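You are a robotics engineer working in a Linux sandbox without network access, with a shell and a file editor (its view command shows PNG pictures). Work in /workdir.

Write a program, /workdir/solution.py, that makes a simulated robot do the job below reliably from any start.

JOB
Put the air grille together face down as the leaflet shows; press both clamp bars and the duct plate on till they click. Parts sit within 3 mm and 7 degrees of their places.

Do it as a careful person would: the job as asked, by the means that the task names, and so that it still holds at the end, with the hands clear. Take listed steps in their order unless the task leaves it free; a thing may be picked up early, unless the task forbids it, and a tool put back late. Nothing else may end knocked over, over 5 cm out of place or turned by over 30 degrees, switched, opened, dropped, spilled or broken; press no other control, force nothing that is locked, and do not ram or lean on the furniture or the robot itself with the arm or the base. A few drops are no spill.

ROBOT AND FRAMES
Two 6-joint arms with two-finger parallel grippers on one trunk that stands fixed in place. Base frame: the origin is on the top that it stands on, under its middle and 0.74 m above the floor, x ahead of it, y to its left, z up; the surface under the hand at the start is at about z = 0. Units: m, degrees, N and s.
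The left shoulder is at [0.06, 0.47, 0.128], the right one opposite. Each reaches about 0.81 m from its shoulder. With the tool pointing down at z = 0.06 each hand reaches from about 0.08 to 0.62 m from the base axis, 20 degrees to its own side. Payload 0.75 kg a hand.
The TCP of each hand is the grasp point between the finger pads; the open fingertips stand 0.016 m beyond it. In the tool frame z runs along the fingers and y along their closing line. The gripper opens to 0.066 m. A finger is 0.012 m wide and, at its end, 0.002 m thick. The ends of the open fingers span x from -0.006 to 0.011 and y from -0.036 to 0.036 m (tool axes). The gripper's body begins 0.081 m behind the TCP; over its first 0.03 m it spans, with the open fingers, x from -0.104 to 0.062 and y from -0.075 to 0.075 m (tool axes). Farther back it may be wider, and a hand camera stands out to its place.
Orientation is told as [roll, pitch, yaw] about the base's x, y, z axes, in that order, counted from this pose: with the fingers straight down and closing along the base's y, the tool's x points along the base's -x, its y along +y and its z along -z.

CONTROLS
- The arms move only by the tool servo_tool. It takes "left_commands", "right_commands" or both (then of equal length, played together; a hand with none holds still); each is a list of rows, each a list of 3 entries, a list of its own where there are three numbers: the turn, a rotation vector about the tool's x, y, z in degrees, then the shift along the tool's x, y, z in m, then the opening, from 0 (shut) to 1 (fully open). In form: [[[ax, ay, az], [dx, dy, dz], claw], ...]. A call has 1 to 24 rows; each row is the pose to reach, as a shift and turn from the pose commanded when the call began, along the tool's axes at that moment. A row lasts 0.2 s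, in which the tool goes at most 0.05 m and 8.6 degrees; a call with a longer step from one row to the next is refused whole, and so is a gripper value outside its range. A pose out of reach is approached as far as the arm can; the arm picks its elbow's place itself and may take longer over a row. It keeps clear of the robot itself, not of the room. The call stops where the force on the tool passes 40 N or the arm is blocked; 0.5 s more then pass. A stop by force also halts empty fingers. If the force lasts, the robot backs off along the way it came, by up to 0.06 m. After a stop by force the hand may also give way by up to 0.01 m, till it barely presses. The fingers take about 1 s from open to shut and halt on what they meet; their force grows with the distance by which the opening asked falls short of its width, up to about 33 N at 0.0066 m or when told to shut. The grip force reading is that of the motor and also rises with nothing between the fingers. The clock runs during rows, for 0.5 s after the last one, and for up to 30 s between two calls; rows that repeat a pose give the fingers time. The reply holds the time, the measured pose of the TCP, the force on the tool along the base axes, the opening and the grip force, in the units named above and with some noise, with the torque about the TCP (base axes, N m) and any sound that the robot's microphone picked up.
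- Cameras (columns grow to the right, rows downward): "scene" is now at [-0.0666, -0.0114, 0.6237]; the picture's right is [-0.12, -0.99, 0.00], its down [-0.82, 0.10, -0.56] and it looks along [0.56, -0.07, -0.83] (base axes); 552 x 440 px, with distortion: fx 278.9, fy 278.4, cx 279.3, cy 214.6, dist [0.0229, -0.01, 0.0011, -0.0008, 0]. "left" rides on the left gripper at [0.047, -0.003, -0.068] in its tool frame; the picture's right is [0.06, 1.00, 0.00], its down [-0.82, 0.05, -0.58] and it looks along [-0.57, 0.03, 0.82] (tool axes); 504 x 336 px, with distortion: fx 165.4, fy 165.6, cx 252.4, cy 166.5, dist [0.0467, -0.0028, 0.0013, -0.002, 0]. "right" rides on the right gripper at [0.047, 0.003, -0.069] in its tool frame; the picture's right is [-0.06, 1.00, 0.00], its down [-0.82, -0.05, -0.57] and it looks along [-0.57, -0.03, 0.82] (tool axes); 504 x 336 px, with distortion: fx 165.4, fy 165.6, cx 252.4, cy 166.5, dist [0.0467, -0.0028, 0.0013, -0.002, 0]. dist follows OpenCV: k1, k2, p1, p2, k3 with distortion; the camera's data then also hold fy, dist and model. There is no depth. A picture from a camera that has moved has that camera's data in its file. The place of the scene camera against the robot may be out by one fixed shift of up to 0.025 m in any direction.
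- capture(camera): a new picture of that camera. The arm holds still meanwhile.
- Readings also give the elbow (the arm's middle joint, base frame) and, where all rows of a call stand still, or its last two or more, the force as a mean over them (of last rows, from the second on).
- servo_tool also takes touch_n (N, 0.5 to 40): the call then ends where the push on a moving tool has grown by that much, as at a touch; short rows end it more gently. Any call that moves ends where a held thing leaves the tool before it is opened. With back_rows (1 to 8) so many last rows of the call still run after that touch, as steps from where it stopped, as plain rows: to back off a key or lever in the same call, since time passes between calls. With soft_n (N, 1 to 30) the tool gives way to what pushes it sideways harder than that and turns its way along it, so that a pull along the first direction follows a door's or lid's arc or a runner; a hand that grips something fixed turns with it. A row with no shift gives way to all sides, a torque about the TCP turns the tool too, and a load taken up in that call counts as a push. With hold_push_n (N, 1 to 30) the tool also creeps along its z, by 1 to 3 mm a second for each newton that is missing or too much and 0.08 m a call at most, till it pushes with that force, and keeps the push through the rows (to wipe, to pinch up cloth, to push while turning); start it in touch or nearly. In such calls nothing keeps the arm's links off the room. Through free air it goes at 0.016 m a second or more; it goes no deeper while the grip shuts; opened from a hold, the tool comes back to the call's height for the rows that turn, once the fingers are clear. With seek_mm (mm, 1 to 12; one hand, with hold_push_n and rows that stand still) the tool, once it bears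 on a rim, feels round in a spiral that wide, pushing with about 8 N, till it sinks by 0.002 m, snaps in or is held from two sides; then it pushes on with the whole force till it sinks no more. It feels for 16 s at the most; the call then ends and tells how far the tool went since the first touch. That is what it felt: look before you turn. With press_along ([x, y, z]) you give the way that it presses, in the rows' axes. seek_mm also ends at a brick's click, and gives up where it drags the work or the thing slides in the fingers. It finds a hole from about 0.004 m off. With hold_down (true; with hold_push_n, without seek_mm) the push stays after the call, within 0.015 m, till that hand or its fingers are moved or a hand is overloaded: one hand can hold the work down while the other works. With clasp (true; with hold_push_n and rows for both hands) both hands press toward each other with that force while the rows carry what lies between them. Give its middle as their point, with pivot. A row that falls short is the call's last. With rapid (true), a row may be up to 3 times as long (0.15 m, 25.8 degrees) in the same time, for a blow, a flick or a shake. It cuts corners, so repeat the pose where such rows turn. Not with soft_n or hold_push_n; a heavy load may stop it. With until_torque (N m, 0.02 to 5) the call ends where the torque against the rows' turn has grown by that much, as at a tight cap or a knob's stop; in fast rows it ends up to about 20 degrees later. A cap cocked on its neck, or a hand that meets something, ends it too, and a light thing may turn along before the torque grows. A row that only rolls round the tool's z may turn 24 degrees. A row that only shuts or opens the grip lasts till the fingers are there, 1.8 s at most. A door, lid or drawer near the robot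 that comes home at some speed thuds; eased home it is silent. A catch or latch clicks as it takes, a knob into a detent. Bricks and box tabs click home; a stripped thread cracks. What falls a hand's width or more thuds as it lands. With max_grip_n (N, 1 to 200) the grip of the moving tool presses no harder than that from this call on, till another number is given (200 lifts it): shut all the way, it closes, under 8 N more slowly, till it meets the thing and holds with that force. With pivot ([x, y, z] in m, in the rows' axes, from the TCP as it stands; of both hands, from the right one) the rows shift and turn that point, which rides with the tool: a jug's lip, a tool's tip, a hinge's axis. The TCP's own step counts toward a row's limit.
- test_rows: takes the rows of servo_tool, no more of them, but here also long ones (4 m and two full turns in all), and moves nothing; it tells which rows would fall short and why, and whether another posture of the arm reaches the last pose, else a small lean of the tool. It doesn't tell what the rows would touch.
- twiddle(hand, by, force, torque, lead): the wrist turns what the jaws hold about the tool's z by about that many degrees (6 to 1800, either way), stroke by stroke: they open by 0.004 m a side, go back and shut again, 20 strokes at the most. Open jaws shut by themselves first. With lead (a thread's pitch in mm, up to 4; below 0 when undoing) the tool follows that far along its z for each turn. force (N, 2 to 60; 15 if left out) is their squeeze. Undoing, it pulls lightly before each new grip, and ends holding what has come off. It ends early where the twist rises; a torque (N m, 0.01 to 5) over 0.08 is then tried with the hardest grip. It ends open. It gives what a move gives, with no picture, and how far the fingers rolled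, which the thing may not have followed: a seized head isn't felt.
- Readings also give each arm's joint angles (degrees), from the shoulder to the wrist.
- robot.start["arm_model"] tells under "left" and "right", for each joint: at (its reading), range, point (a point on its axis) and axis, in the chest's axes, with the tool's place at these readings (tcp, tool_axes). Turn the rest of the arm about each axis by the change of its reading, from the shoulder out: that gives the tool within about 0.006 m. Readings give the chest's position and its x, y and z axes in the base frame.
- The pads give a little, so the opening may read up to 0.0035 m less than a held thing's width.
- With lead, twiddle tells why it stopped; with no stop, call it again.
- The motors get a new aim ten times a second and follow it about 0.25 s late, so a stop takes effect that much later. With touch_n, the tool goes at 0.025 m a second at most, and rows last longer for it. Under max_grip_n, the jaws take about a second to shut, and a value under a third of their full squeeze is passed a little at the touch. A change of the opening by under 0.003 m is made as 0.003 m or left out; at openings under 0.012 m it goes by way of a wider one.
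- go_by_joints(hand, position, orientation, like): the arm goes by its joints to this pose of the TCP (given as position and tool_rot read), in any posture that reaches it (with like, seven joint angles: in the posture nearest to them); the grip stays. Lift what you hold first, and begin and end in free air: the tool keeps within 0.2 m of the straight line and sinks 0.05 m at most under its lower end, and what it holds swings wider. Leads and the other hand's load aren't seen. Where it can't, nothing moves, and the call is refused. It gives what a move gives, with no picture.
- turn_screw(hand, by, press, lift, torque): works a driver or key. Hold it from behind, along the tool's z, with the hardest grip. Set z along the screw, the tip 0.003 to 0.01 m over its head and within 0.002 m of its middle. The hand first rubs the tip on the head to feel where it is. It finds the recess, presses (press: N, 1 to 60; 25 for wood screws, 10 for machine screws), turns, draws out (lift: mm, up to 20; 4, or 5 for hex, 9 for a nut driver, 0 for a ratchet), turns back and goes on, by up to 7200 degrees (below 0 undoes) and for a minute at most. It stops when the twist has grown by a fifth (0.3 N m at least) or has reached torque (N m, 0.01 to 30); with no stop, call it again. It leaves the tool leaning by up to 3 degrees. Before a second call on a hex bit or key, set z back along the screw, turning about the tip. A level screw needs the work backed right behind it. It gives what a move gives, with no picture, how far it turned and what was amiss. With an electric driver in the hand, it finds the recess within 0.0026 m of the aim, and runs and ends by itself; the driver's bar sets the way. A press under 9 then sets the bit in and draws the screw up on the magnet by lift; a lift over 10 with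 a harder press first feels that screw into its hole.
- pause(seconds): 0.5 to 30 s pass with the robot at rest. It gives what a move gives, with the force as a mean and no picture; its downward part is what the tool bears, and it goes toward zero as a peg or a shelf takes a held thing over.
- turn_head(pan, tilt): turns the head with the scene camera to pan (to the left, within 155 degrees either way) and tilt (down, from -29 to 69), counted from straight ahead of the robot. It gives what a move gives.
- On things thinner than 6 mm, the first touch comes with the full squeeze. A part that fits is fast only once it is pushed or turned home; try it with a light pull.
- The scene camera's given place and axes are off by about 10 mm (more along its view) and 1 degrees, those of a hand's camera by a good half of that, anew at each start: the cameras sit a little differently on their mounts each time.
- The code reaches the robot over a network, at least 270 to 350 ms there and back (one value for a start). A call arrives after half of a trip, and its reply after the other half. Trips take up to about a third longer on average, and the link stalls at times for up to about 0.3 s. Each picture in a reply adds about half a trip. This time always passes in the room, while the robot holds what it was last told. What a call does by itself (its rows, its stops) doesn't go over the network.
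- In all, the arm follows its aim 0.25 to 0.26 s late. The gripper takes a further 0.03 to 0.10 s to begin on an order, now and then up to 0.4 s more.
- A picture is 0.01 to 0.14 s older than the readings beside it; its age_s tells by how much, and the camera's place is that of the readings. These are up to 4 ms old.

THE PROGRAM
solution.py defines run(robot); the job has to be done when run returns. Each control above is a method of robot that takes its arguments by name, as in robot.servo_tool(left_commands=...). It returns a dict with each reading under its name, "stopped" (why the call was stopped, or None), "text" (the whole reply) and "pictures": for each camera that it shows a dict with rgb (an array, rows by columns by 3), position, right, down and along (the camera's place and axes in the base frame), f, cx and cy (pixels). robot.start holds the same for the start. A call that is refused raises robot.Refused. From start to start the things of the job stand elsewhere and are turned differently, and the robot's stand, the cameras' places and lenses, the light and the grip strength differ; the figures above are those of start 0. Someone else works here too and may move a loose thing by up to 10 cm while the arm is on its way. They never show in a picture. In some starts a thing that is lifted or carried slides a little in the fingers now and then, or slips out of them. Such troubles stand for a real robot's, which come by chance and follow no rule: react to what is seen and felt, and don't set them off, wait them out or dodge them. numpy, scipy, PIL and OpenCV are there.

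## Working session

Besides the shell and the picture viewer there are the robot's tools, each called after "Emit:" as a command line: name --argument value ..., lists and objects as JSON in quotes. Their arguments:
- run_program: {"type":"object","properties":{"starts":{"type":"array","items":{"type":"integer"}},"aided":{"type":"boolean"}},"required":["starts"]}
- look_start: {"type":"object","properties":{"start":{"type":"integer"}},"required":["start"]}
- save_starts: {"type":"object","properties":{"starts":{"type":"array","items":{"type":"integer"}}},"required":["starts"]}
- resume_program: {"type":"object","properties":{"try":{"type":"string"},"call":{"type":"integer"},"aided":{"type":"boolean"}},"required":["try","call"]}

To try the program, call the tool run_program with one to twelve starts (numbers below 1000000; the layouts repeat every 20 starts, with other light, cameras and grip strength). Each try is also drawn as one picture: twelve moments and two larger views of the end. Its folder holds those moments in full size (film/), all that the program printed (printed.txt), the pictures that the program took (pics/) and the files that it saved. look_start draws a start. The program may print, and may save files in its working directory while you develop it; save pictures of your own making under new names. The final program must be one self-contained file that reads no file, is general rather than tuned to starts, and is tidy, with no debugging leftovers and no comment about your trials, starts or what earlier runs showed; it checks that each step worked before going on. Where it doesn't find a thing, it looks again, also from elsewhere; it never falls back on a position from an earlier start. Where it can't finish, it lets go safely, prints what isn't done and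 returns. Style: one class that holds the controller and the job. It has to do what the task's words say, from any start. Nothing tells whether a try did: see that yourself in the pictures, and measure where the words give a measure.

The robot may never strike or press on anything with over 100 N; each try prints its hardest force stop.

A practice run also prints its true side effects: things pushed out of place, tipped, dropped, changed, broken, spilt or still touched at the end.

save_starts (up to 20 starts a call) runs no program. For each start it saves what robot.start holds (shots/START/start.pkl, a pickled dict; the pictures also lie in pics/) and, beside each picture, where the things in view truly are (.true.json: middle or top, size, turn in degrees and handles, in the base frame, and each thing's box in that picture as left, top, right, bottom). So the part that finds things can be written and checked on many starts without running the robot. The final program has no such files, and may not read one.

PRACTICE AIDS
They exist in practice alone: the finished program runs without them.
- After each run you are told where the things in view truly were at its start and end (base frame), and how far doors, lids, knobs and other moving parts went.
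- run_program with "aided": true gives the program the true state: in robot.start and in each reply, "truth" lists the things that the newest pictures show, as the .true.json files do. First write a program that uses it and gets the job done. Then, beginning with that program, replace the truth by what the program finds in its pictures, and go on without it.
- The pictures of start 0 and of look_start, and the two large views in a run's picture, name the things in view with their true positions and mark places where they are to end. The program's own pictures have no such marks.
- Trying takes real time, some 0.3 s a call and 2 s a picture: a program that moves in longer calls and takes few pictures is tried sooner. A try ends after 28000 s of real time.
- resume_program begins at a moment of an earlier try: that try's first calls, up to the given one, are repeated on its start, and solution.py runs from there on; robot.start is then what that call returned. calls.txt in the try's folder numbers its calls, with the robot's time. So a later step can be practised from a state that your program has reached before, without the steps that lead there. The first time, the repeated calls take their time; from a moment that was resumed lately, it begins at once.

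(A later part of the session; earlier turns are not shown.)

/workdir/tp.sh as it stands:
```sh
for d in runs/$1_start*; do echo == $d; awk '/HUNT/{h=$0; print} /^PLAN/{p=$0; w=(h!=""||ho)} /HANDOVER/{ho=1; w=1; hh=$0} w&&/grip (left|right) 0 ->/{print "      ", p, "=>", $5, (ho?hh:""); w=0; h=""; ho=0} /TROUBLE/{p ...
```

View /workdir/v/a.png

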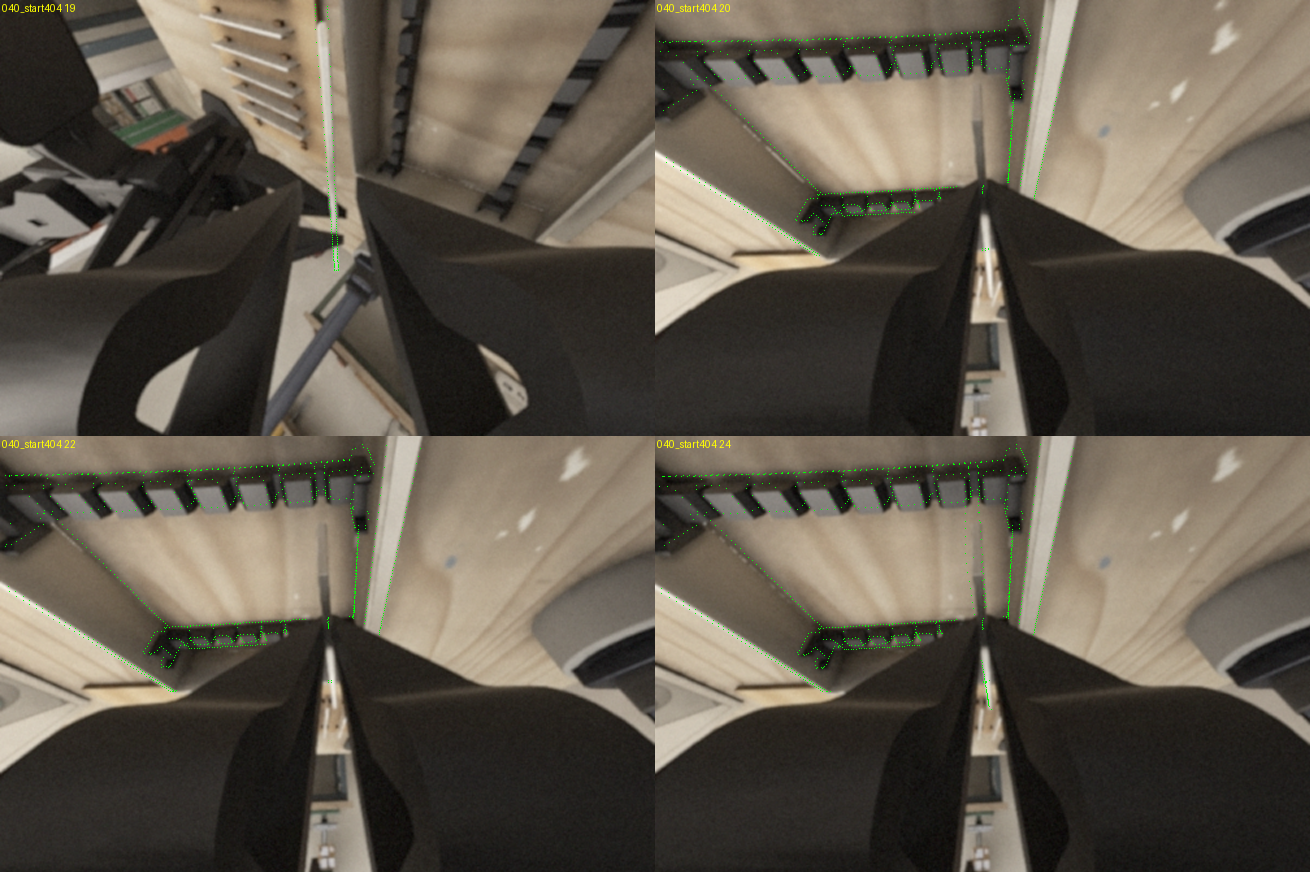

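```bash
cd /workdir; grep -n -B7 -A1 "passed its limit" runs/040_start402/dev.txt | grep -v "^.*TROUBLE stopped" | cut -c1-190; grep -n "servo_tool" runs/040_start402/calls.txt | head -3 | cut -c1-300
```

```text
65-   search FLAT_SLAT 120 sc 0.42 d [-26.9 -34.    5.6   4.2   0.   -0.4] [0.42, 0.35] 14.5s
66->> HUNT True SLAT [183.2 277.5  17.7] yaw -87 tilt 12 truth [181. 279.  19.] yaw -86.0 tilt 14
67-  look 21 left #67 t=263.0 real=256
68-   search SLAT 20 sc 0.82 d [-0.3  0.8  4.2  0.1  0.1  0.4] [0.74] 0.2s
69-PLAN left SLAT 0 lean 10 at [182.8 277.9  11.9  -8.5   9.5 -86.6] tidy False
70-  look 22 left #69 t=265.7 real=257
71-   search SLAT 6 sc 0.81 d [-0.4  0.4  0.2  0.1 -0.   0.1] [0.65] 0.3s
72:  #70 servo_tool !! ['stopped in row 4 (left hand): the force on the tool passed its limit at 42 N (the readings are from after the stop); the commanded pose is now the measured one'] {}
74->> free_hands [] {'let_go': False} #70
--
114-   search FLAT_SLAT 120 sc 0.50 d [ 22.8   8.2  16.1 -43.3   0.9   0.3] [0.46, 0.36] 14.8s
115->> HUNT True SLAT [183.2 276.4  17.6] yaw -88 tilt 12 truth [181. 279.  19.] yaw -86.0 tilt 14
116-  look 36 left #121 t=458.6 real=393
117-   search SLAT 20 sc 0.83 d [-1.   0.7  4.3  0.   0.   0.2] [0.69] 0.2s
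118-PLAN left SLAT 0 lean 10 at [182.7 277.4  11.9  -8.9   9.8 -86.9] tidy False
119-  look 37 left #123 t=461.4 real=394
120-   search SLAT 6 sc 0.81 d [-0.4  0.2  0.7  0.3  0.1  0.1] [0.64] 0.3s
121:  #124 servo_tool !! ['stopped in row 4 (left hand): the force on the tool passed its limit at 42 N (the readings are from after the stop); the commanded pose is now the measured one'] {
123->> free_hands [] {'let_go': True} #124
--
408-   search FLAT_SLAT 120 sc 0.65 d [  7.2 124.9  11.8 -24.2   0.3  -1.3] [0.54, 0.53] 14.5s
409->> HUNT True FLAT_SLAT [315.4 277.4  13. ] yaw -89 tilt 24 truth [311. 284.  16.] yaw -87.0 tilt 57
410-  look 121 left #427 t=1297.5 real=999
411-   search FLAT_SLAT 20 sc 0.80 d [-18.4  -3.2  -0.8  -0.   -0.    0.6] [0.72] 0.2s
412-PLAN left FLAT_SLAT 6 lean 0 at [311.2 295.7  12.5 -19.   18.8 -86.7] tidy False
413-  look 122 left #429 t=1300.4 real=1000
414-   search FLAT_SLAT 6 sc 0.66 d [ 2.3  0.7 -0.5 -0.  -0.1  0.3] [] 0.3s
415:  #431 servo_tool !! ['stopped in row 9 (left hand): the force on the tool passed its limit at 45 N (the readings are from after the stop); the commanded pose is now the measured one'] {
417->> free_hands [] {'let_go': False} #431
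3:3 5.7 s servo_tool
4:4 10.3 s servo_tool
6:6 27.6 s servo_tool
```

```bash
cd /workdir; bash tp.sh 040; bash tp.sh 039
```

```text
== runs/040_start400
! dropped on purpose
 FLAT_SLAT [204.8 255.2 10.1] yaw -87 tilt 1 truth [202. 258. 11.] yaw -87.0 tilt 90
 left FLAT_SLAT 0 lean 0 at [205.1 256.7 10.1 0.5 0.2 -86.9] => 19.0 
 right SLAT 0 lean 20 at [281.7 9.6 137.5 0.5 -74.3 161.9] => 2.0 HANDOVER 136 est tilt 49
 CHECK slat True
 CHECK slat True
! stopped in row 5 (left hand): the held thing left the tool; the commanded pose is now the measured one
 FLAT_SLAT [273.8 268.9 14.7] yaw -90 tilt 28 truth [269. 271. 16.] yaw -90.0 tilt 123
 left FLAT_SLAT 2 lean 0 at [272.3 271.9 14.7 23.3 -21.3 -87.7] => 18.4 
 right SLAT 2 lean 20 at [283.5 8.7 134.7 1.2 -73.3 163. ] => 1.8 HANDOVER 50 est tilt 48
 CHECK slat True
! dropped on purpose
 FLAT_SLAT [301.4 262.9 15.4] yaw -90 tilt 29 truth [297. 264. 16.] yaw -90.0 tilt 57
 left FLAT_SLAT 3 lean 0 at [300.9 275.8 13.3 23.8 -21.8 -87.5] => 18.4 
 right SLAT 3 lean 20 at [279.8 10.6 137.2 0.7 -79.7 160.1] => 2.6 HANDOVER 126 est tilt 53
 CHECK slat True
 CHECK slat True
! dropped on purpose
 FLAT_SLAT [358.4 261.3 15.2] yaw -89 tilt 30 truth [353. 262. 16.] yaw -90.0 tilt 57
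 left FLAT_SLAT 5 lean 0 at [356. 264.3 15.2 24.2 -22.2 -87.3] => 1.8 
! stopped in row 2 (left hand): the held thing left the tool; the commanded pose is now the measured one
 FLAT_SLAT [380.8 264.9 12.2] yaw -90 tilt 44 truth [378. 268. 16.] yaw -90.0 tilt 123
 FLAT_SLAT [382.6 267.3 14.5] yaw -90 tilt 27 truth [378. 268. 16.] yaw -90.0 tilt 123
 left FLAT_SLAT 5 lean 0 at [381.6 269.6 12.8 -20.9 21.7 -88.4] => 1.8 
 CHECK slat True
 FLAT_SLAT [372.8 268.7 15.5] yaw -89 tilt 29 truth [369. 269. 16.] yaw -90.0 tilt 123
 left FLAT_SLAT 6 lean 0 at [373.5 268.8 18. -22.6 22.9 -88. ] => 1.8 
! dropped on purpose
 FLAT_SLAT [374.1 275.9 18.7] yaw -84 tilt 31 truth [369. 276. 20.] yaw -85.0 tilt 124
 left FLAT_SLAT 6 lean 0 at [371.2 278.5 19.9 28.1 -19.1 -83.1] => 18.4 
 right SLAT 6 lean 20 at [293.9 5.3 133. 1.2 -73.2 162.3] => 2.2 HANDOVER 51 est tilt 49
! the slat did not go in
>> HUNT False SLAT [292.8 -52.3 38. ] yaw -84 tilt 31 truth [279. -57. 42.] yaw 78.0 tilt 52
>> HUNT False SLAT [211.7 239.6 10. ] yaw 90 tilt 0 truth [281. 0. 14.] yaw -90.0 tilt 174
>> HUNT False SLAT [189.1 281.1 19. ] yaw 90 tilt 0 truth [281. 0. 14.] yaw -90.0 tilt 174
>> HUNT False SLAT [188.2 231.2 19. ] yaw -90 tilt 0 truth [281. 0. 14.] yaw -90.0 tilt 174
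 FLAT_SLAT [286.8 -57.4 42. ] yaw -102 tilt 50 truth [279. -57. 42.] yaw 78.0 tilt 52
 right FLAT_SLAT 6 lean 5 at [ 287.1 -55.5 40.7 -54.4 21.6 -105.1] => 0.0 
! the fingers missed the slat
>> HUNT False FLAT_SLAT [287.9 -56.7 43.5] yaw -103 tilt 50 truth [289. -52. 33.] yaw 82.0 tilt 93
>> HUNT False SLAT [211.8 239.4 10. ] yaw 90 tilt 0 truth [281. 0. 14.] yaw -90.0 tilt 173
>> HUNT False SLAT [188.6 281.2 19. ] yaw 90 tilt 0 truth [281. 0. 14.] yaw -90.0 tilt 173
>> HUNT False SLAT [190.5 251.5 19. ] yaw 90 tilt 0 truth [281. 0. 14.] yaw -90.0 tilt 173
 SLAT [318.8 16.6 23.3] yaw -97 tilt 6 truth [322. 1. 14.] yaw -90.0 tilt 0
 left SLAT 6 lean 10 at [331. 27.1 14.1 5.9 0.1 -90.1] => 1.8 
! the left arm fell short
 FLAT_SLAT [297.4 -50.6 34.9] yaw -98 tilt 23 truth [289. -51. 33.] yaw 82.0 tilt 93
 right FLAT_SLAT 6 lean 0 at [298. -50.3 31.8 -21.7 -15.1 -97.6] => 18.8 
 left SLAT 6 lean 20 at [292.2 -7.4 131.4 -2.1 75.3 163.5] => 1.8 HANDOVER 51 est tilt 49
! the slat catches on the rim
 CHECK slat True
! The grille is assembled.
== runs/040_start402
! dropped on purpose
 FLAT_SLAT [181.1 275.3 12.9] yaw -88 tilt 26 truth [179. 279. 16.] yaw -86.0 tilt 57
 left FLAT_SLAT 0 lean 0 at [183.8 277. 14.4 -20.3 20.2 -86.1] => 25.7 
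! the fingers missed the slat
 SLAT [183.2 277.5 17.7] yaw -87 tilt 12 truth [181. 279. 19.] yaw -86.0 tilt 14
! stopped in row 4 (left hand): the force on the tool passed its limit at 42 N (the readings are from after the sto
 SLAT [183.2 277.4 17.2] yaw -87 tilt 11 truth [181. 279. 19.] yaw -86.0 tilt 14
 left SLAT 0 lean 15 at [182.7 276.8 10.3 -8.9 8.8 -86.5] => 8.8 
! the fingers missed the slat
! the fingers missed the slat
 SLAT [183.2 276.4 17.6] yaw -88 tilt 12 truth [181. 279. 19.] yaw -86.0 tilt 14
! stopped in row 4 (left hand): the force on the tool passed its limit at 42 N (the readings are from after the sto
 SLAT [186.9 277.3 17. ] yaw -88 tilt 10 truth [181. 279. 19.] yaw -86.0 tilt 14
 left SLAT 0 lean 10 at [188.9 278.4 9.1 7.6 -7.4 -87.2] => 8.8 
! the fingers missed the slat
 CHECK slat True
 CHECK slat True
 CHECK slat True
! dropped on purpose
 SLAT [192.7 268.1 19.6] yaw -88 tilt 0 truth [191. 268. 19.] yaw -87.0 tilt 0
 left SLAT 3 lean 10 at [184. 277. 9.1 -0.5 0. -87.5] => 8.6 
! the fingers missed the slat
 SLAT [179.9 276.4 17.8] yaw -88 tilt 7 truth [177. 278. 19.] yaw -86.0 tilt 0
 left SLAT 3 lean 10 at [181.6 278. 10.8 6.1 -4.6 -87.2] => 1.8 
 CHECK slat True
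 CHECK slat True
 SLAT [191.3 266.5 17.4] yaw -87 tilt 10 truth [187. 268. 19.] yaw -86.0 tilt 0
 left SLAT 5 lean 10 at [192.5 268.9 9.6 8.4 -7.1 -87.1] => 1.8 
! dropped on purpose
 FLAT_SLAT [185.6 269.7 17.1] yaw -94 tilt 26 truth [183. 271. 20.] yaw -93.0 tilt 60
 left FLAT_SLAT 5 lean 0 at [187.2 290.3 17.5 23.2 -17.1 -92.9] => 17.8 
! stopped in row 4 (left hand): the held thing left the tool; the commanded pose is now the measured one
 SLAT [294.4 -11.7 35.3] yaw -15 tilt 15 truth [292. -13. 34.] yaw -15.0 tilt 0
 right SLAT 5 lean 10 at [293.3 -9. 25.1 15. -2.2 -15.3] => 1.8 HANDOVER 128 est tilt 40
 CHECK slat True
 FLAT_SLAT [315.4 277.4 13. ] yaw -89 tilt 24 truth [311. 284. 16.] yaw -87.0 tilt 57
! stopped in row 9 (left hand): the force on the tool passed its limit at 45 N (the readings are from after the sto
 FLAT_SLAT [314.4 278.8 13.2] yaw -88 tilt 24 truth [311. 284. 16.] yaw -87.0 tilt 57
 left FLAT_SLAT 6 lean 0 at [314.2 281.6 17.7 -19.7 18.6 -86.6] => 18.2 
 right SLAT 6 lean 20 at [ 283.1 7.4 137.7 -1.1 72.4 -164.6] => 2.0 HANDOVER 36 est tilt 47
! row 17 steps farther than a row can; nothing moved
 FLAT_SLAT [174.1 -33.8 3.7] yaw -86 tilt 4 truth [173. -34. 3.] yaw 95.0 tilt 95
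 right FLAT_SLAT 6 lean 0 at [173.3 -33.9 3.7 4.1 -2.4 -85.4] => 18.7 
 left SLAT 6 lean 20 at [ 290.5 -5.1 131.2 0.7 -71.4 -164.6] => 2.0 HANDOVER 41 est tilt 47
 CHECK slat True
! The grille is assembled.
== runs/040_start404
! dropped on purpose
 FLAT_SLAT [151.4 240.4 12.3] yaw -88 tilt 25 truth [150. 245. 15.] yaw -89.0 tilt 65
 left FLAT_SLAT 0 lean 0 at [151.9 242.3 11.1 19.9 -18.5 -86.6] => 18.7 
 right SLAT 0 lean 20 at [286.8 7.6 134.2 -2.4 -67.8 166. ] => 1.9 HANDOVER 136 est tilt 44
! the frame is not where it was
! row 3 steps farther than a row can; nothing moved
! the frame is not where it was
! row 3 steps farther than a row can; nothing moved
! the slat catches on the rim
! row 3 steps farther than a row can; nothing moved
 CHECK slat True
 CHECK slat True
 CHECK slat True
! dropped on purpose
 FLAT_SLAT [235. 245.7 13.3] yaw -88 tilt 28 truth [234. 249. 16.] yaw -89.0 tilt 57
 left FLAT_SLAT 3 lean 5 at [233.5 256.3 13. -22.2 21.2 -86.4] => 18.4 
 right SLAT 3 lean 20 at [297.7 12. 143.4 -1.6 -81.6 159.8] => 3.6 HANDOVER 40 est tilt 54
! the fingers missed the slat
 FLAT_SLAT [236.4 245.6 13.1] yaw -88 tilt 28 truth [235. 249. 16.] yaw -89.0 tilt 57
 left FLAT_SLAT 3 lean 15 at [235.4 256.7 12.7 -22.3 21.4 -86.4] => 18.4 
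 right SLAT 3 lean 20 at [ 294.6 10.3 138.8 -1.6 63.6 -167.3] => 1.9 HANDOVER 39 est tilt 42
 CHECK slat True
 CHECK slat True
! dropped on purpose
 FLAT_SLAT [315.4 236.1 17.4] yaw -94 tilt 1 truth [313. 236. 19.] yaw -95.0 tilt 90
 left FLAT_SLAT 5 lean 0 at [315.2 238.5 16.2 -0. 0.8 -94.2] => 18.8 
 right SLAT 5 lean 20 at [289.2 7.4 133.5 -0.9 -67.7 164.1] => 1.9 HANDOVER 135 est tilt 45
! the slat catches on the rim
 FLAT_SLAT [236.2 -28.4 23.4] yaw -100 tilt 29 truth [233. -25. 14.] yaw -83.0 tilt 173
 right FLAT_SLAT 5 lean 0 at [ 237.4 -17.7 23.5 30.3 -12.8 -102.7] => 6.0 
! the fingers missed the slat
 FLAT_SLAT [258.8 23.2 37.8] yaw -107 tilt 37 truth [251. 21. 36.] yaw -110.0 tilt 125
 right FLAT_SLAT 5 lean 0 at [ 259. 22. 35.9 41.4 -15.2 -109.7] => 0.0 
! the fingers missed the slat
 FLAT_SLAT [269.5 15.2 35.9] yaw -119 tilt 47 truth [262. 16. 36.] yaw -119.0 tilt 135
 right FLAT_SLAT 5 lean 0 at [ 271. 15.4 35.1 46.2 -34.3 -117.9] => 18.4 
! the slat has slipped out
 FLAT_SLAT [212.6 68.1 6.2] yaw -121 tilt 4 truth [207. 69. 6.] yaw -122.0 tilt 92
 right FLAT_SLAT 5 lean 0 at [ 213.6 70.8 7.5 2.4 4.5 -120.4] => 18.8 
 left SLAT 5 lean 20 at [ 288.8 -4.6 127.7 -1.1 -64.5 -167.1] => 2.0 HANDOVER 134 est tilt 42
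 CHECK slat True
! dropped on purpose
 FLAT_SLAT [357.2 237.2 11.3] yaw -88 tilt 3 truth [354. 236. 11.] yaw -89.0 tilt 90
 left FLAT_SLAT 6 lean 0 at [357.1 236.1 8.3 2.3 -2.1 -88. ] => 0.0 
! the fingers missed the slat
 FLAT_SLAT [356.5 237.2 10.6] yaw -88 tilt 1 truth [354. 236. 11.] yaw -89.0 tilt 90
 left FLAT_SLAT 6 lean 0 at [356.5 235.6 9. -0.4 0.7 -88.1] => 18.8 
 right SLAT 6 lean 20 at [285.1 9.4 136.8 -1.6 -72.2 164.2] => 1.8 HANDOVER 134 est tilt 47
 CHECK slat True
! The grille is assembled.
== runs/040_start405
! dropped on purpose
 FLAT_SLAT [184. 205.2 15.9] yaw -90 tilt 18 truth [183. 209. 16.] yaw -89.0 tilt 57
 left FLAT_SLAT 0 lean 0 at [184.9 204.3 16.8 -13.8 14.3 -89.3] => 10.0 
! the fingers missed the slat
 SLAT [184.1 203.9 22.1] yaw -90 tilt 5 truth [181. 208. 19.] yaw -88.0 tilt 0
 left SLAT 0 lean 10 at [184.8 204.2 11.6 3.1 -4.6 -89.4] => 1.8 
 CHECK slat True
 CHECK slat True
 CHECK slat True
! dropped on purpose
 SLAT [238.5 218.1 18.7] yaw -90 tilt 9 truth [235. 222. 19.] yaw -88.0 tilt 0
 left SLAT 3 lean 10 at [240.2 218.9 10.9 7.8 -6.7 -89.3] => 1.8 
 CHECK slat True
 CHECK slat True
! dropped on purpose
 FLAT_SLAT [302.7 213.6 17.8] yaw -83 tilt 1 truth [300. 218. 19.] yaw -81.0 tilt 90
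 left FLAT_SLAT 5 lean 0 at [302.6 213.8 19.1 0.7 0.3 -82.6] => 18.9 
 right SLAT 5 lean 20 at [288.7 7.3 133. -2.1 -68.8 165.2] => 1.8 HANDOVER 135 est tilt 45
 CHECK slat True
! dropped on purpose
 FLAT_SLAT [338.2 223.9 18.9] yaw -96 tilt 1 truth [335. 229. 19.] yaw -95.0 tilt 90
 left FLAT_SLAT 6 lean 0 at [337.6 224.1 19.3 0.5 0.6 -95.8] => 18.8 
 right SLAT 6 lean 20 at [287.5 9.1 130.6 0.2 -70.1 165. ] => 1.8 HANDOVER 45 est tilt 46
 CHECK slat True
! The grille is assembled.
== runs/039_start400
! dropped on purpose
 FLAT_SLAT [208. 256.1 9.7] yaw -89 tilt 1 truth [204. 259. 11.] yaw -89.0 tilt 90
 left FLAT_SLAT 0 lean 0 at [208.1 257.2 11.3 1.3 0.3 -89. ] => 18.8 
 CHECK slat True
 CHECK slat True
 CHECK slat True
! dropped on purpose
 FLAT_SLAT [302.8 262.6 14.3] yaw -89 tilt 28 truth [297. 264. 16.] yaw -90.0 tilt 57
 left FLAT_SLAT 3 lean 0 at [300.6 265.6 15.8 23.4 -20.9 -87.6] => 18.8 
 CHECK slat True
 CHECK slat True
! dropped on purpose
 FLAT_SLAT [352.6 263.6 14.9] yaw -89 tilt 29 truth [347. 264. 16.] yaw -90.0 tilt 57
 left FLAT_SLAT 5 lean 0 at [353.8 265.1 19.6 -22.8 23.3 -87.9] => 0.0 
! the fingers missed the slat
 FLAT_SLAT [352.5 263.3 14.7] yaw -89 tilt 29 truth [347. 264. 16.] yaw -90.0 tilt 57
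 left FLAT_SLAT 5 lean 0 at [353.7 264.9 19.8 -22.9 23.3 -87.9] => 0.0 
! the fingers missed the slat
 FLAT_SLAT [343.2 263.8 18.6] yaw -89 tilt 1 truth [338. 264. 19.] yaw -89.0 tilt 90
 left FLAT_SLAT 5 lean 0 at [342.6 264.6 20.5 0.1 1. -89.2] => 18.8 
! stopped in row 5 (left hand): the held thing left the tool; the commanded pose is now the measured one
 FLAT_SLAT [351.2 265.1 14.4] yaw -89 tilt 28 truth [346. 266. 16.] yaw -90.0 tilt 57
 left FLAT_SLAT 5 lean 0 at [351.3 266.1 18.5 -21.6 22. -88.1] => 0.0 
! the fingers missed the slat
 FLAT_SLAT [345.5 265.4 18.4] yaw -90 tilt 1 truth [340. 266. 19.] yaw -90.0 tilt 90
 left FLAT_SLAT 5 lean 0 at [344.7 266.5 20.7 -0.1 1.4 -90. ] => 18.8 
! stopped in row 5 (left hand): the held thing left the tool; the commanded pose is now the measured one
 SLAT [359.1 267.5 18.5] yaw -90 tilt 12 truth [351. 268. 19.] yaw -91.0 tilt 0
 left SLAT 5 lean 10 at [359.7 270.1 13.6 10.7 -8.8 -89.8] => 1.8 
 CHECK slat True
! dropped on purpose
 FLAT_SLAT [386.4 279.1 15.2] yaw -89 tilt 28 truth [380. 279. 16.] yaw -90.0 tilt 57
 left FLAT_SLAT 6 lean 0 at [383.3 281.4 17.1 23. -20.6 -87.5] => 18.8 
 CHECK slat True
! The grille is assembled.
== runs/039_start402
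! dropped on purpose
 FLAT_SLAT [180.6 276.3 14.4] yaw -88 tilt 20 truth [179. 278. 16.] yaw -86.0 tilt 57
 left FLAT_SLAT 0 lean 0 at [182.7 276.5 16.4 -15.8 15.3 -86.4] => 25.7 
! the fingers missed the slat
 FLAT_SLAT [180.3 273.1 13.2] yaw -87 tilt 26 truth [179. 277. 16.] yaw -86.0 tilt 57
 left FLAT_SLAT 0 lean 20 at [182.2 274.5 15.3 -20.8 20.5 -85.9] => 3.8 
! the fingers missed the slat
 FLAT_SLAT [176.6 272.4 13.5] yaw -87 tilt 26 truth [175. 276. 16.] yaw -86.0 tilt 57
 left FLAT_SLAT 0 lean 0 at [179.2 273.4 15.5 -20.1 19.7 -85.7] => 3.4 
! the fingers missed the slat
 CHECK slat True
 CHECK slat True
 CHECK slat True
! dropped on purpose
 FLAT_SLAT [173.7 273.7 16.3] yaw -87 tilt 32 truth [172. 275. 16.] yaw -86.0 tilt 57
 left FLAT_SLAT 3 lean 0 at [175.4 273. 17.8 -25.9 24.5 -84.6] => 0.0 
! the fingers missed the slat
 FLAT_SLAT [173.1 271.2 13.2] yaw -87 tilt 29 truth [172. 275. 16.] yaw -86.0 tilt 57
 left FLAT_SLAT 3 lean 0 at [174.7 273.3 18.2 -22.8 22. -85.2] => 0.0 
! the fingers missed the slat
 FLAT_SLAT [173. 271. 13.2] yaw -87 tilt 28 truth [171. 275. 16.] yaw -86.0 tilt 57
 left FLAT_SLAT 3 lean 0 at [175.2 272.6 17.9 -22.4 21.3 -85.3] => 0.0 
! the fingers missed the slat
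 CHECK slat True
 CHECK slat True
 FLAT_SLAT [165.3 271.3 17.3] yaw -85 tilt 2 truth [163. 273. 19.] yaw -84.0 tilt 90
 left FLAT_SLAT 5 lean 0 at [165.7 272.7 18.9 -1.2 2. -85.2] => 18.9 
! row 22 steps farther than a row can; nothing moved
! the slat did not go in
 SLAT [136.8 46.9 8.1] yaw -86 tilt 1 truth [136. 47. 10.] yaw 95.0 tilt 0
 left SLAT 5 lean 10 at [139. 48. -0.3 1.4 -0.9 -85.5] => 1.8 
 CHECK slat True
 FLAT_SLAT [278.1 273.2 14.9] yaw -94 tilt 4 truth [273. 279. 19.] yaw -93.0 tilt 90
 left FLAT_SLAT 6 lean 0 at [274.9 277.7 19.6 3.4 -2.3 -94.1] => 18.7 
! row 21 steps farther than a row can; nothing moved
 CHECK slat True
! The grille is assembled.
== runs/039_start404
! dropped on purpose
 FLAT_SLAT [119.2 239.4 0.8] yaw -88 tilt 0 truth [119. 243. 2.] yaw -89.0 tilt 90
 left FLAT_SLAT 0 lean 0 at [119.9 239.5 1. -0.1 0.1 -87.6] => 18.8 
! the frame is not where it was
 SLAT [105.4 2.6 9.1] yaw -82 tilt 2 truth [99. 7. 10.] yaw 97.0 tilt 180
 left SLAT 0 lean 20 at [106.7 2.4 -0.5 -1.9 1.5 -82. ] => 1.8 
 CHECK slat True
 CHECK slat True
 CHECK slat True
! dropped on purpose
 FLAT_SLAT [239.7 245.2 14.6] yaw -88 tilt 30 truth [238. 247. 16.] yaw -89.0 tilt 57
 left FLAT_SLAT 3 lean 0 at [239.3 247.4 13.8 23.9 -22.6 -86. ] => 18.8 
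! the slat catches on the rim
 FLAT_SLAT [208.7 72.2 38.5] yaw -103 tilt 21 truth [203. 74. 39.] yaw 76.0 tilt 83
 right FLAT_SLAT 3 lean 20 at [209.2 74.3 40.4 -13.8 -19.5 -99.9] => 18.8 
! stopped in row 5 (right hand): the held thing left the tool; the commanded pose is now the measured one
 FLAT_SLAT [173.2 62.2 6. ] yaw -102 tilt 4 truth [168. 65. 7.] yaw 78.0 tilt 89
 right FLAT_SLAT 3 lean 0 at [ 174.9 66. 8.3 1.5 4.7 -101.1] => 18.8 
 CHECK slat True
 CHECK slat True
! dropped on purpose
 FLAT_SLAT [309.2 236.7 17.8] yaw -94 tilt 1 truth [307. 236. 19.] yaw -95.0 tilt 90
 left FLAT_SLAT 5 lean 0 at [308.9 238.8 15.9 0.2 1. -94.3] => 18.8 
 CHECK slat True
! stopped in row 6 (left hand): the held thing left the tool; the commanded pose is now the measured one
 FLAT_SLAT [324.3 242.1 14.9] yaw -88 tilt 29 truth [321. 241. 16.] yaw -89.0 tilt 123
 left FLAT_SLAT 6 lean 0 at [323.4 243.8 14.9 23.7 -22.1 -85.9] => 18.9 
! row 20 steps farther than a row can; nothing moved
>> HUNT False SLAT [280.4 4.4 50.9] yaw -84 tilt 30 truth [268. -3. 36.] yaw 106.0 tilt 65
>> HUNT False SLAT [153.9 206.9 10. ] yaw -89 tilt 0 truth [268. -3. 36.] yaw 106.0 tilt 65
 FLAT_SLAT [542.1 85.6 2.3] yaw 90 tilt 20 truth [332. -11. 14.] yaw 96.0 tilt 180
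 FLAT_SLAT [542.5 108.1 1.6] yaw 91 tilt 20 truth [332. -11. 14.] yaw 96.0 tilt 180
 FLAT_SLAT [542.8 83.3 0.8] yaw 91 tilt 26 truth [332. -11. 14.] yaw 96.0 tilt 180
>> HUNT False SLAT [134.2 255.6 19. ] yaw 91 tilt 0 truth [268. -3. 36.] yaw 106.0 tilt 65
>> HUNT False SLAT [215.6 123.1 19. ] yaw 1 tilt 0 truth [268. -3. 36.] yaw 106.0 tilt 65
 FLAT_SLAT [274.9 -1.7 37.5] yaw -72 tilt 28 truth [268. -3. 36.] yaw 106.0 tilt 65
 right FLAT_SLAT 6 lean 0 at [274.1 -0.4 35.8 -13.9 26. -68. ] => 18.8 
 CHECK slat True
! The grille is assembled.
== runs/039_start405
! dropped on purpose
 FLAT_SLAT [170.7 204.3 18.4] yaw -91 tilt 2 truth [169. 208. 19.] yaw -90.0 tilt 90
 right FLAT_SLAT 0 lean 25 at [175.1 210.6 18.4 2.1 -1. -91.8] => 18.9 
 CHECK slat True
 CHECK slat True
 CHECK slat True
! dropped on purpose
 FLAT_SLAT [245.7 219.8 15. ] yaw -90 tilt 30 truth [243. 224. 16.] yaw -89.0 tilt 57
 right FLAT_SLAT 3 lean 25 at [249.3 226.3 16.7 24.6 -22.7 -88. ] => 0.0 
! the fingers missed the slat
 FLAT_SLAT [245.8 220.7 15. ] yaw -90 tilt 30 truth [243. 225. 16.] yaw -89.0 tilt 57
 right FLAT_SLAT 3 lean 25 at [249.5 226.9 17. 24.6 -22.9 -88. ] => 18.7 
 CHECK slat True
 CHECK slat True
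! dropped on purpose
 FLAT_SLAT [311.7 215.5 18.7] yaw -83 tilt 4 truth [309. 220. 19.] yaw -82.0 tilt 90
 left FLAT_SLAT 5 lean 0 at [311.1 216.2 18.8 3.6 -2.8 -82.9] => 18.9 
 CHECK slat True
! dropped on purpose
 FLAT_SLAT [344.6 224.2 18. ] yaw -98 tilt 1 truth [342. 229. 19.] yaw -97.0 tilt 90
 left FLAT_SLAT 6 lean 0 at [343.9 224.8 20.1 1.3 -0.1 -97.9] => 18.8 
 CHECK slat True
! The grille is assembled.
```

```bash
cd /workdir; cat src/b_shape.py; cat src/d_vision.py
```

```text
# ---------------------------------------------------------------- solid models

PAINT = dict(table=(170, 150, 125), board=(185, 145, 95), white=(220, 212, 198), black=(55, 53, 50),
             orange=(200, 100, 62), teal=(72, 125, 115), mesh=(68, 65, 61), steel=(150, 150, 150),
             flap=(90, 90, 90), shadow=(60, 58, 55))


def box(paint, xs, ys, zs):
    return [(np.array([(x, y, z) for x in xs for y in ys for z in zs], float), paint)]


def prism(paint, section, axis, ends):
    return [(np.array([np.insert(p, axis, e) for p in np.array(section, float) for e in ends]), paint)]


def disc(paint, radius, zs, sides=24):
    angles = np.arange(sides) * 2 * np.pi / sides
    return prism(paint, radius * np.c_[np.cos(angles), np.sin(angles)], 2, zs)


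def ring(paint, radii, zs, sides=24):
    angles = np.array([0, 0, 1, 1]) * 2 * np.pi / sides
    section = np.tile(radii, 2)[:, None] * np.c_[np.cos(angles), np.sin(angles)]
    return around(prism(paint, section, 2, zs), sides)


def moved(solids, T):
    return [(apply(T, corners), paint) for corners, paint in solids]


def around(solids, copies):
    return [s for k in range(copies) for s in moved(solids, flat(yaw=360 * k / copies))]


def model(solids, spacing=2.5):
    """Convex solids as face planes for ray casting, with points spread along their edges."""
    faces, points, spans = [], [], []
    for corners, _ in solids:
        planes = ConvexHull(corners).equations
        planes = planes[np.unique(planes.round(5) + 0.0, axis=0, return_index=True)[1]]
        faces.append(planes)
        on = (abs(corners @ planes[:, :3].T + planes[:, 3]) < 1e-4).astype(int)
        for i, j in np.argwhere(np.triu(on @ on.T == 2, 1)):
            count = max(1, int(norm(corners[j] - corners[i]) / spacing))
            span = (corners[j] - corners[i]) / count
            points += [corners[i] + (k + 0.5) * span for k in range(count)]
            spans += [span] * count
    # The few edges across a long thin part are all that tells where it ends, so they count for more.
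    spans = np.array(spans)
    lengthwise = abs(spans[:, 0]) > abs(spans[:, 1:]).max(1)
    crosswise = abs(spans[:, 1]) > abs(spans[:, ::2]).max(1)
    emphasis = np.where(crosswise, np.clip(lengthwise.sum() / max(3 * crosswise.sum(), 1), 1, 16), 1)
    most = max(map(len, faces))
    middles = np.array([corners.mean(0) for corners, _ in solids])
    return Record(solids=solids, planes=np.array([np.resize(f, (most, 4)) for f in faces]),
                  points=np.array(points), spans=spans, emphasis=emphasis, middles=middles,
                  radii=np.array([norm(c - m, axis=1).max() for (c, _), m in zip(solids, middles)]),
                  colours=np.array([PAINT[paint] for _, paint in solids], float))


def only(shape, keep):
    """The model with just some of its edge points."""
    return Record(**{**vars(shape), **{key: vars(shape)[key][keep] for key in ('points', 'spans', 'emphasis')}})


def buried(bodies, points):
    """How many of the points lie inside (model, pose) bodies."""
    return sum((np.einsum('ijk,lk->lij', shape.planes, np.c_[points, np.ones(len(points))] @ inv(T).T) < 0)
               .all(2).any(1).sum() for shape, T in bodies)


def cast(bodies, eye, rays):
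    """Depth, colour and normal where unit rays from the eye first meet (model, pose) bodies."""
    depth = np.full(len(rays), np.inf)
    colour, normal = np.zeros((2, len(rays), 3))
    for shape, T in bodies:
        origin, local = apply(inv(T), eye), rays @ T[:3, :3]
        towards = shape.middles - origin
        ray, solid = np.nonzero((towards ** 2).sum(1) - (local @ towards.T) ** 2 < shape.radii ** 2)
        planes = shape.planes[solid]
        slope = np.einsum('ijk,ik->ij', planes[..., :3], local[ray]) + 1e-12
        reach = -(shape.planes[..., :3] @ origin + shape.planes[..., 3])[solid] / slope
        entries = np.where(slope < 0, reach, -np.inf)
        entry = entries.max(1)
        hit = np.flatnonzero((entry > 0) & (entry < np.where(slope > 0, reach, np.inf).min(1))
                             & (entry < depth[ray]))
        hit = hit[np.argsort(-entry[hit])]
        depth[ray[hit]] = entry[hit]
        colour[ray[hit]] = shape.colours[solid[hit]]
        normal[ray[hit]] = planes[hit, entries[hit].argmax(1), :3] @ T[:3, :3].T
    return depth, colour, normal


# ---------------------------------------------------------------- fitting models to pictures

CHANNELS = np.array([[0.3, 0.5, 0.2], [2.5, -2.5, 0], [0, 2.5, -2.5]])    # light, red-green, green-blue


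def distort(view, points):
    """Pixels of points given in the camera's frame."""
    x, y = np.moveaxis(points[..., :2] / np.maximum(points[..., 2:], 1), -1, 0)
    k1, k2, p1, p2 = view.dist[:4]
    r = np.minimum(x * x + y * y, 6)
    gain = 1 + k1 * r + k2 * r * r
    return np.stack([x * gain + 2 * p1 * x * y + p2 * (r + 2 * x * x),
                     y * gain + 2 * p2 * x * y + p1 * (r + 2 * y * y)], -1) * view.focal + view.centre


def project(view, points):
    return distort(view, apply(inv(view.camera), points))


def rays_of(view, pixels):
    rays = np.c_[(pixels - view.centre) / view.focal, np.ones(len(pixels))]
    for _ in range(8):
        rays[:, :2] += 0.8 * (pixels - distort(view, 10 * rays)) / view.focal
    return rays @ view.camera[:3, :3].T / norm(rays, axis=1, keepdims=True)


def make_view(picture):
    """A picture with its lens and, as `camera`, its pose as the robot reports it."""
    camera = np.eye(4)
    axes = np.transpose([picture['right'], picture['down'], picture['along']])
    camera[:3, :3] = Rotation.from_matrix(axes).as_matrix()
    camera[:3, 3] = 1000 * np.array(picture['position'])
    rgb = cv2.GaussianBlur(np.asarray(picture['rgb'], np.float32), (0, 0), 0.6)
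    return Record(rgb=rgb, camera=camera, dist=picture['dist'], size=np.array(rgb.shape[1::-1]),
                  focal=np.array([picture['f'], picture['fy']]), centre=np.array([picture['cx'], picture['cy']]),
                  hidden=np.zeros(rgb.shape[:2], bool), explained=np.zeros((8, *rgb.shape[:2]), bool),
                  fingers=[], maps={})


def features(rgb):
    """Brightness and two colour differences, in a form that does not change with the exposure."""
    return np.log(rgb + 20) @ CHANNELS.T.astype(np.float32)


def bearing(vectors):
    """Directions in the picture, in sixteenths of a turn."""
    return np.arctan2(vectors[:, 1], vectors[:, 0]) * 8 / np.pi


def outline(view, shape, T, others=(), ground='table', clip=True):
    """The edges of a model at pose T that should show, and the step across each."""
    eye, points = view.camera[:3, 3], apply(T, shape.points)
    pixels = project(view, points)
    seen = (points - eye) @ view.camera[:3, 2] > 10
    if clip:
        seen &= ((pixels > 3) & (pixels < view.size - 4)).all(1)
        seen[seen] = ~view.hidden[tuple(pixels[seen].round().astype(int).T[::-1])] | (shape.emphasis[seen] > 1)
    index = np.flatnonzero(seen)
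    bodies = [(shape, T), *others, *(view.fingers if clip else ())]
    distance = norm(points[index] - eye, axis=1)
    free = cast(bodies, eye, (points[index] - eye) / distance[:, None])[0] > distance - 0.3
    index, distance = index[free], distance[free]
    along = project(view, apply(T, shape.points[index] + shape.spans[index] / 10)) - pixels[index]
    length = norm(along, axis=1) + 1e-9
    across = along[:, ::-1] * (-1, 1) / length[:, None]
    step, bend, joined, facing = 0, 0, True, 0
    for side in (-1, 1):
        rays = rays_of(view, pixels[index] + 0.6 * side * across)
        depth, colour, normal = cast(bodies, eye, rays)
        shade = 0.55 + 0.45 * np.maximum(normal @ T[:3, 2], 0) ** 2
        step = step + side * features(np.where(np.isinf(depth)[:, None], PAINT[ground], colour * shade[:, None]))
        near = abs(depth - distance) < 0.025 * distance
        joined = joined & near
        facing = facing + side * ((depth < 1.2 * distance) * (1 + normal @ T[:3, 2]) + near)
        bend = bend + side * np.array([rays * np.minimum(depth, 1e4)[:, None], normal])
    # Inside corners and the line where a part stands lie in shadow: little brightness step shows there.
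    shaded = joined & ((bend[0] * bend[1]).sum(1) < 0) | (shape.points[index, 2] < 0.1)
    step[shaded, 0] -= np.clip(step[shaded, 0], -0.55, 0.55)
    # The outline of an orange or teal part is told by its colour alone.
    coloured = abs(step[:, 1]) > 0.8
    step[coloured, 0] = 0
    contrast = norm(step, axis=1)
    keep = contrast > 0.25
    weight = np.minimum(10 * length, 4) * np.minimum(contrast, 0.7) * np.where(shaded, 0.4, 1)
    return Record(view=view, points=shape.points[index[keep]], pixels=pixels[index[keep]],
                  across=across[keep], step=step[keep] / contrast[keep, None], weight=weight[keep],
                  outward=-np.sign(facing[keep]), emphasis=(weight * shape.emphasis[index])[keep],
                  faint=np.where(coloured, 0.1, 0.05)[keep, None])


def explain(view, bodies):
    """Marks the edges of things that are known, by direction, so that they are not taken for another thing's."""
    marks = np.zeros(view.explained.shape, np.uint8)
    for shape, T in bodies:
        edges = outline(view, shape, T, bodies)
        u, v = edges.pixels.round().astype(int).T
        for rounded in (np.floor, np.ceil):
            marks[rounded(bearing(edges.across)).astype(int) % 8, v, u] = 1
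    view.explained = np.array([cv2.dilate(mark, np.ones((5, 5), np.uint8)) for mark in marks]) > 0
    view.maps.clear()


def crossings(edges, reach):
    """Offsets and strengths of the picture's steps of the expected kind across each edge point."""
    offsets = np.arange(-reach - 1.5, reach + 1.6, 0.5)
    grid = edges.pixels[:, None] + offsets[:, None] * edges.across[:, None]
    along = edges.across[:, None, ::-1] * (-1, 1)
    rgb = sum(cv2.remap(edges.view.rgb, (grid + k * along).astype(np.float32), None, cv2.INTER_CUBIC,
                        borderMode=cv2.BORDER_REPLICATE) for k in (-1, 0, 1)) / 3 + 20
    rgb = np.maximum(rgb, 10)
    light = rgb @ CHANNELS[0]
    profile = (rgb / light[..., None]) @ CHANNELS.T
    profile[..., 0] = light / light.mean(1, keepdims=True)
    change = profile[:, 2:] - profile[:, :-2]
    slope = np.einsum('ijk,ik->ij', change, edges.step)
    before, here, after = slope[:, :-2], slope[:, 1:-1], slope[:, 2:]
    u, v = np.moveaxis(np.clip(grid[:, 2:-2] + 0.5, 0, edges.view.size - 1).astype(int), -1, 0)
    explained = edges.view.explained[bearing(edges.across).round().astype(int)[:, None] % 8, v, u]
    peak = (here > before) & (here >= after) & (here > 0) & ~explained
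    fine = 0.25 * (before - after) / np.minimum(before - 2 * here + after, -1e-9)
    return offsets[2:-2] + fine * peak, peak * here ** 2 / (here ** 2 + edges.faint ** 2)


def refine(views, shape, T, slack, others=(), ground='table', prior=None, reaches=(6, 3, 2)):
    """Fits a model's pose to one or more pictures.

    `slack` is how far it may be from `prior` along and about each of the model's own axes.
    Gives the pose and, as its score, the share of the expected edges that were found.
    """
    prior, swell = T if prior is None else prior, 0
    # Glare and blur make a thin part look thicker by `swell` pixels, which must not pass for nearness.
    stiffness = np.diag(1 / np.square([*slack, 1 if shape.emphasis.max() > 1 else 0.01]))
    nudges = [pose(d[:3], d[3:]) for d in np.eye(6) * 0.01]
    for reach in reaches:
        outlines = [outline(view, shape, T, others, ground) for view in views]
        outlines = [edges for edges in outlines if len(edges.points) >= 8]
        if not outlines:
            return Record(pose=T, score=0.0)
        offsets, strength = map(np.concatenate, zip(*(crossings(edges, reach) for edges in outlines)))
        weight, emphasis, outward = map(np.concatenate, zip(*((e.weight, e.emphasis, e.outward) for e in outlines)))

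        def shift(at):
            moves = [((project(e.view, apply(at, e.points)) - e.pixels) * e.across).sum(1) for e in outlines]
            return np.concatenate(moves) + swell * outward

        for blur in np.geomspace(reach / 2, max(reach / 6, 0.45), 6):
            now = shift(T)
            gaps = offsets - now[:, None]
            votes = strength * np.exp(-0.5 * (gaps / blur) ** 2)
            weights = emphasis / (votes.sum(1) + 0.15) / (8 * blur ** 2)
            rates = np.transpose([(shift(T @ nudge) - now) / 0.01 for nudge in nudges] + [outward])
            certainty = rates.T @ (rates * (weights * votes.sum(1))[:, None]) + stiffness
            pull = rates.T @ (weights * (votes * gaps).sum(1)) - stiffness @ [*unpose(inv(prior) @ T), swell]
            change = np.linalg.solve(certainty, pull)
            T, swell = T @ pose(change[:3], change[3:6]), swell + change[6]
    found = (strength * np.exp(-0.5 * ((offsets - shift(T)[:, None]) / 0.7) ** 2)).max(1)
    return Record(pose=T, score=np.average(found, weights=emphasis) * min(weight.sum() / len(views) / 60, 1))


def step_maps(view, tolerance):
    """For each channel and 16 directions: how clear a rising step lies within `tolerance` pixels."""
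    if tolerance not in view.maps:
        image = cv2.GaussianBlur(features(view.rgb), (0, 0), 0.6)
        dx, dy = (cv2.Sobel(image, cv2.CV_32F, *order, scale=1 / 8) for order in ((1, 0), (0, 1)))
        size = np.hypot(dx, dy)
        clear = size ** 2 / (size ** 2 + 0.05 ** 2) * ~view.hidden[..., None]
        kernel = cv2.getStructuringElement(cv2.MORPH_ELLIPSE, (2 * tolerance + 1,) * 2)
        maps = []
        for k, angle in enumerate(np.arange(16, dtype=np.float32) * np.float32(np.pi / 8)):
            match = np.maximum((dx * np.cos(angle) + dy * np.sin(angle)) / (size + 1e-6), 0) ** 8
            match[view.explained[k % 8]] = 0
            maps.append(cv2.GaussianBlur(cv2.dilate(clear * match, kernel), (0, 0), 1))
        view.maps[tolerance] = np.array(maps)
    return view.maps[tolerance]


def sweep(views, shape, T, shifts, tolerance, others=(), ground='table'):
    """How well the model matches at pose T moved by each of the shifts."""
    outlines = [outline(view, shape, T, others, ground, clip=False) for view in views]
    hopeful = np.arange(len(shifts))
    for count in (40 // len(views), 160 // len(views)):
        matches, weight = 0, 0.2 * count * len(views)
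        for edges in (edges for edges in outlines if len(edges.points) >= 8):
            view, total = edges.view, np.cumsum(edges.emphasis)
            pick = np.searchsorted(total, (np.arange(count) + 0.5) / count * total[-1])
            channel = abs(edges.step[pick]).argmax(1)
            direction = bearing(edges.across[pick] * np.sign(edges.step[pick, channel])[:, None]).round().astype(int)
            points = apply(inv(view.camera) @ T, edges.points[pick]) + (shifts[hopeful] @ view.camera[:3, :3])[:, None]
            pixels = distort(view, points.astype(np.float32))
            inside = ((pixels > 0) & (pixels < view.size - 1)).all(2)
            u, v = np.moveaxis(np.clip(pixels + 0.5, 0, view.size - 1).astype(int), -1, 0)
            inside &= ~view.hidden[v, u]
            matches = matches + (step_maps(view, tolerance)[direction % 16, v, u, channel] * inside).sum(1)
            weight = weight + inside.sum(1)
        scores = np.zeros(len(shifts))
        scores[hopeful] = matches / weight
        hopeful = np.argsort(-scores)[:max(50, len(shifts) // 12)]
    return scores


def search(views, kind, around, reach, turn, slack, others=(), tries=2, heights=(0,), tilts=((0, 0),)):
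    """Fits of a thing that lies within `reach` and `turn` of the pose `around`, best first.

    `others` are the bodies that may hide it; `heights` and `tilts` are further ways in which it may be off.
    """
    distance = np.mean([norm((around - view.camera)[:3, 3]) for view in views])
    tolerance = 2 if distance > 400 else 3
    step = tolerance * distance / views[0].focal[0]
    tiles = int(np.ceil(reach / (0.25 * distance)))
    grid = np.linspace(-1, 1, 2 * int(np.ceil(reach / tiles / step)) + 1) * reach / tiles
    shifts = np.array(list(product(grid, grid, heights))) @ around[:3, :3].T
    middles = (2 * np.arange(tiles) + 1) * reach / tiles - reach
    turn = min(turn, kind.period / 2)
    yaws = np.linspace(-turn, turn, 1 + 2 * int(turn / min(np.degrees(2 * step / kind.radius), 15) + 0.7))
    candidates = []
    for x, y, yaw, tilt in product(middles, middles, yaws if len(yaws) > 1 else [0], tilts):
        T = around @ flat(x, y, 0, yaw) @ pose(turn=(*tilt, 0))
        scores = sweep(views, kind.shape, T, shifts, tolerance, others if reach < 100 else (), kind.ground)
        candidates += [(scores[i], pose(shifts[i]) @ T) for i in np.argsort(-scores)[:40]]
    starts = []
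    for score, T in sorted(candidates, key=lambda c: -c[0]):
        if len(starts) < tries and score > 0.15 and all(gap(kind, T, S) > 4 * step for S in starts):
            starts.append(T)
    near = reach <= 15
    if near:
        starts += [around @ flat(x) for x in ((0, -5, 5) if kind.slim else (0,))]
    reaches = (2 * tolerance + 1, 4, 3, 2)
    fits = [refine(views, kind.shape, T, slack, others, kind.ground, around if near else T, reaches) for T in starts]
    distinct = []
    for fit in sorted(fits, key=lambda fit: 0.004 * near * gap(kind, fit.pose, around) - fit.score):
        if kind.name == BAR.name and max(tints(views, kind, fit.pose, REDNESS)) < 0.42:
            continue
        if all(gap(kind, fit.pose, better.pose) > 8 for better in distinct):
            distinct.append(fit)
    return distinct


def gap(kind, A, B):
    """How far apart two poses of a thing lie on the table, at its rim."""
    return norm(A[:2, 3] - B[:2, 3]) + kind.radius * abs(np.radians(wrap(yaw_of(A) - yaw_of(B), kind.period))) / 2


def tints(views, kind, T, cue):
    """How much more of a colour the top of a long part has than most of the picture, wherever it shows."""
    found = []
    for view in views:
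        pixels = project(view, apply(T, [(x, 0, kind.top) for x in range(-70, 71, 10)]))
        u, v = np.clip(pixels.round(), 0, view.size - 1).astype(int).T
        colour = np.where(view.hidden, np.nan, np.log(view.rgb + 20) @ np.float32(cue))
        if not view.hidden[v, u].all():
            found.append(np.nanmedian(colour[v, u]) - np.nanmedian(colour[::4, ::4]))
    return found or [0]


def follow_ends(view, kind, T, lengthwise):
    """Corrects the pose of a slat or bar in the fingers (its x pointing away) from where its ends show.

    Its far end tells best how it has turned about the pads, its near end how far it has slid `lengthwise`.
    """
    cue = np.log(view.rgb + 20) @ np.float32(kind.cue)
    length, width, top = kind.shape.points.max(0)
    pads, pitches, shifts = pose(np.add(kind.pinch, (0, 0, 3))), np.arange(-24, 24.1, 0.25), np.arange(-6, 6.1, 0.25)
    poses = np.array([T @ pads @ pose(turn=(0, pitch, 0)) @ inv(pads) for pitch in pitches])
    poses = poses[:, None] @ [flat(shift) for shift in shifts]

    def across(x, z, *pixels):
        """The cue on the part and on both sides of it, some columns and rows from a place on it."""
        left, right = (project(view, (poses @ (x, y, z, 1))[..., :3]) + pixels for y in (width, -width))
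        beside = (right - left) * (0.5 + 2 / norm(right - left, axis=2, keepdims=True))
        return np.array([cv2.remap(cue, np.float32((left + right) / 2 + side * beside), None, cv2.INTER_LINEAR,
                                   borderValue=np.nan) for side in (0, -1, 1)])

    def clear(cues, faint):
        """How clearly the first of the cues stands out from the others."""
        rise = np.nan_to_num(cues[0] - np.max(cues[1:], 0)).clip(0)
        return rise ** 2 / (rise ** 2 + faint ** 2) * (1 + 0.2 * np.minimum(rise, 0.5))

    far = np.max([clear([*across(length, top, aside, -1.5), across(length, top, aside, 1.5)[0]], 0.04)
                  * np.mean([clear(across(length - back, top, aside, 0), 0.04) for back in (7, 16, 26, 40)], 0)
                  for aside in (-1.2, 0, 1.2)], 0)
    near = -(shifts / (5 if lengthwise else 2.5)) ** 2
    if apply(T, (-length, 0, 0))[2] > FRAME.top - 2:
        end = across(-length, 0, 0, 1.5)
        near = near + clear([end[0], end[1:].min(0), across(-length, 0, 0, -1.5)[0]], 0.07)
    if kind is SLAT and apply(T, (-length, 0, top))[2] > FRAME.top - 2:
        near = near + clear([across(-length, top, 0, rows)[0] for rows in (1.5, -1.5)], 0.07) / 2
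    doubt = abs(pitches) / 120 + np.minimum(abs(pitches) / 12, 0.25)
    total = 2.5 * np.maximum(far - 0.6, 0) + near / 2 - doubt[:, None]
    pitch, shift = np.unravel_index(total.argmax(), total.shape)
    return poses[pitch, shift if lengthwise else len(shifts) // 2]


def find_mount(view, hand, opening):
    """Where the camera really sits on the hand, from the outline of the fingertips."""
    side, lift = SIDE[hand], flat(z=11)
    nominal = flat(47, -3 * side, -68.8) @ pose(turn=(-2 * side, -35, 0)) @ flat(yaw=90 - 3.43 * side)
    tips = model(moved(finger_solids(opening), lift), 1)
    tips = only(tips, tips.points[:, 2] > 1.1)
    tips.emphasis[:] = 1
    T = view.camera @ inv(lift @ nominal)
    steps = np.arange(-21, 22, 1.5)
    shifts = np.array(list(product(steps, steps, steps[::2]))) @ view.camera[:3, :3].T
    T = pose(shifts[sweep([view], tips, T, shifts, 2).argmax()]) @ T
    fit = refine([view], tips, T, (9, 9, 9, 0.5, 0.5, 0.5), reaches=(8, 5, 3, 2))
    return inv(fit.pose @ lift) @ view.camera


def hide_fingers(view, tool, opening):
    """Marks the part of a hand camera's picture that its own fingers cover."""
    view.fingers = [(model(finger_solids(opening, whole=True), 99), tool)]
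    u, v = np.meshgrid(np.arange(1.5, view.size[0], 4), np.arange(1.5, view.size[1], 4))
    depth = cast(view.fingers, view.camera[:3, 3], rays_of(view, np.c_[u.ravel(), v.ravel()]))[0].reshape(u.shape)
    covered = cv2.resize(np.isfinite(depth).astype(np.uint8), tuple(view.size), interpolation=cv2.INTER_NEAREST)
    view.hidden = cv2.dilate(covered, np.ones((7, 7), np.uint8)) > 0
```

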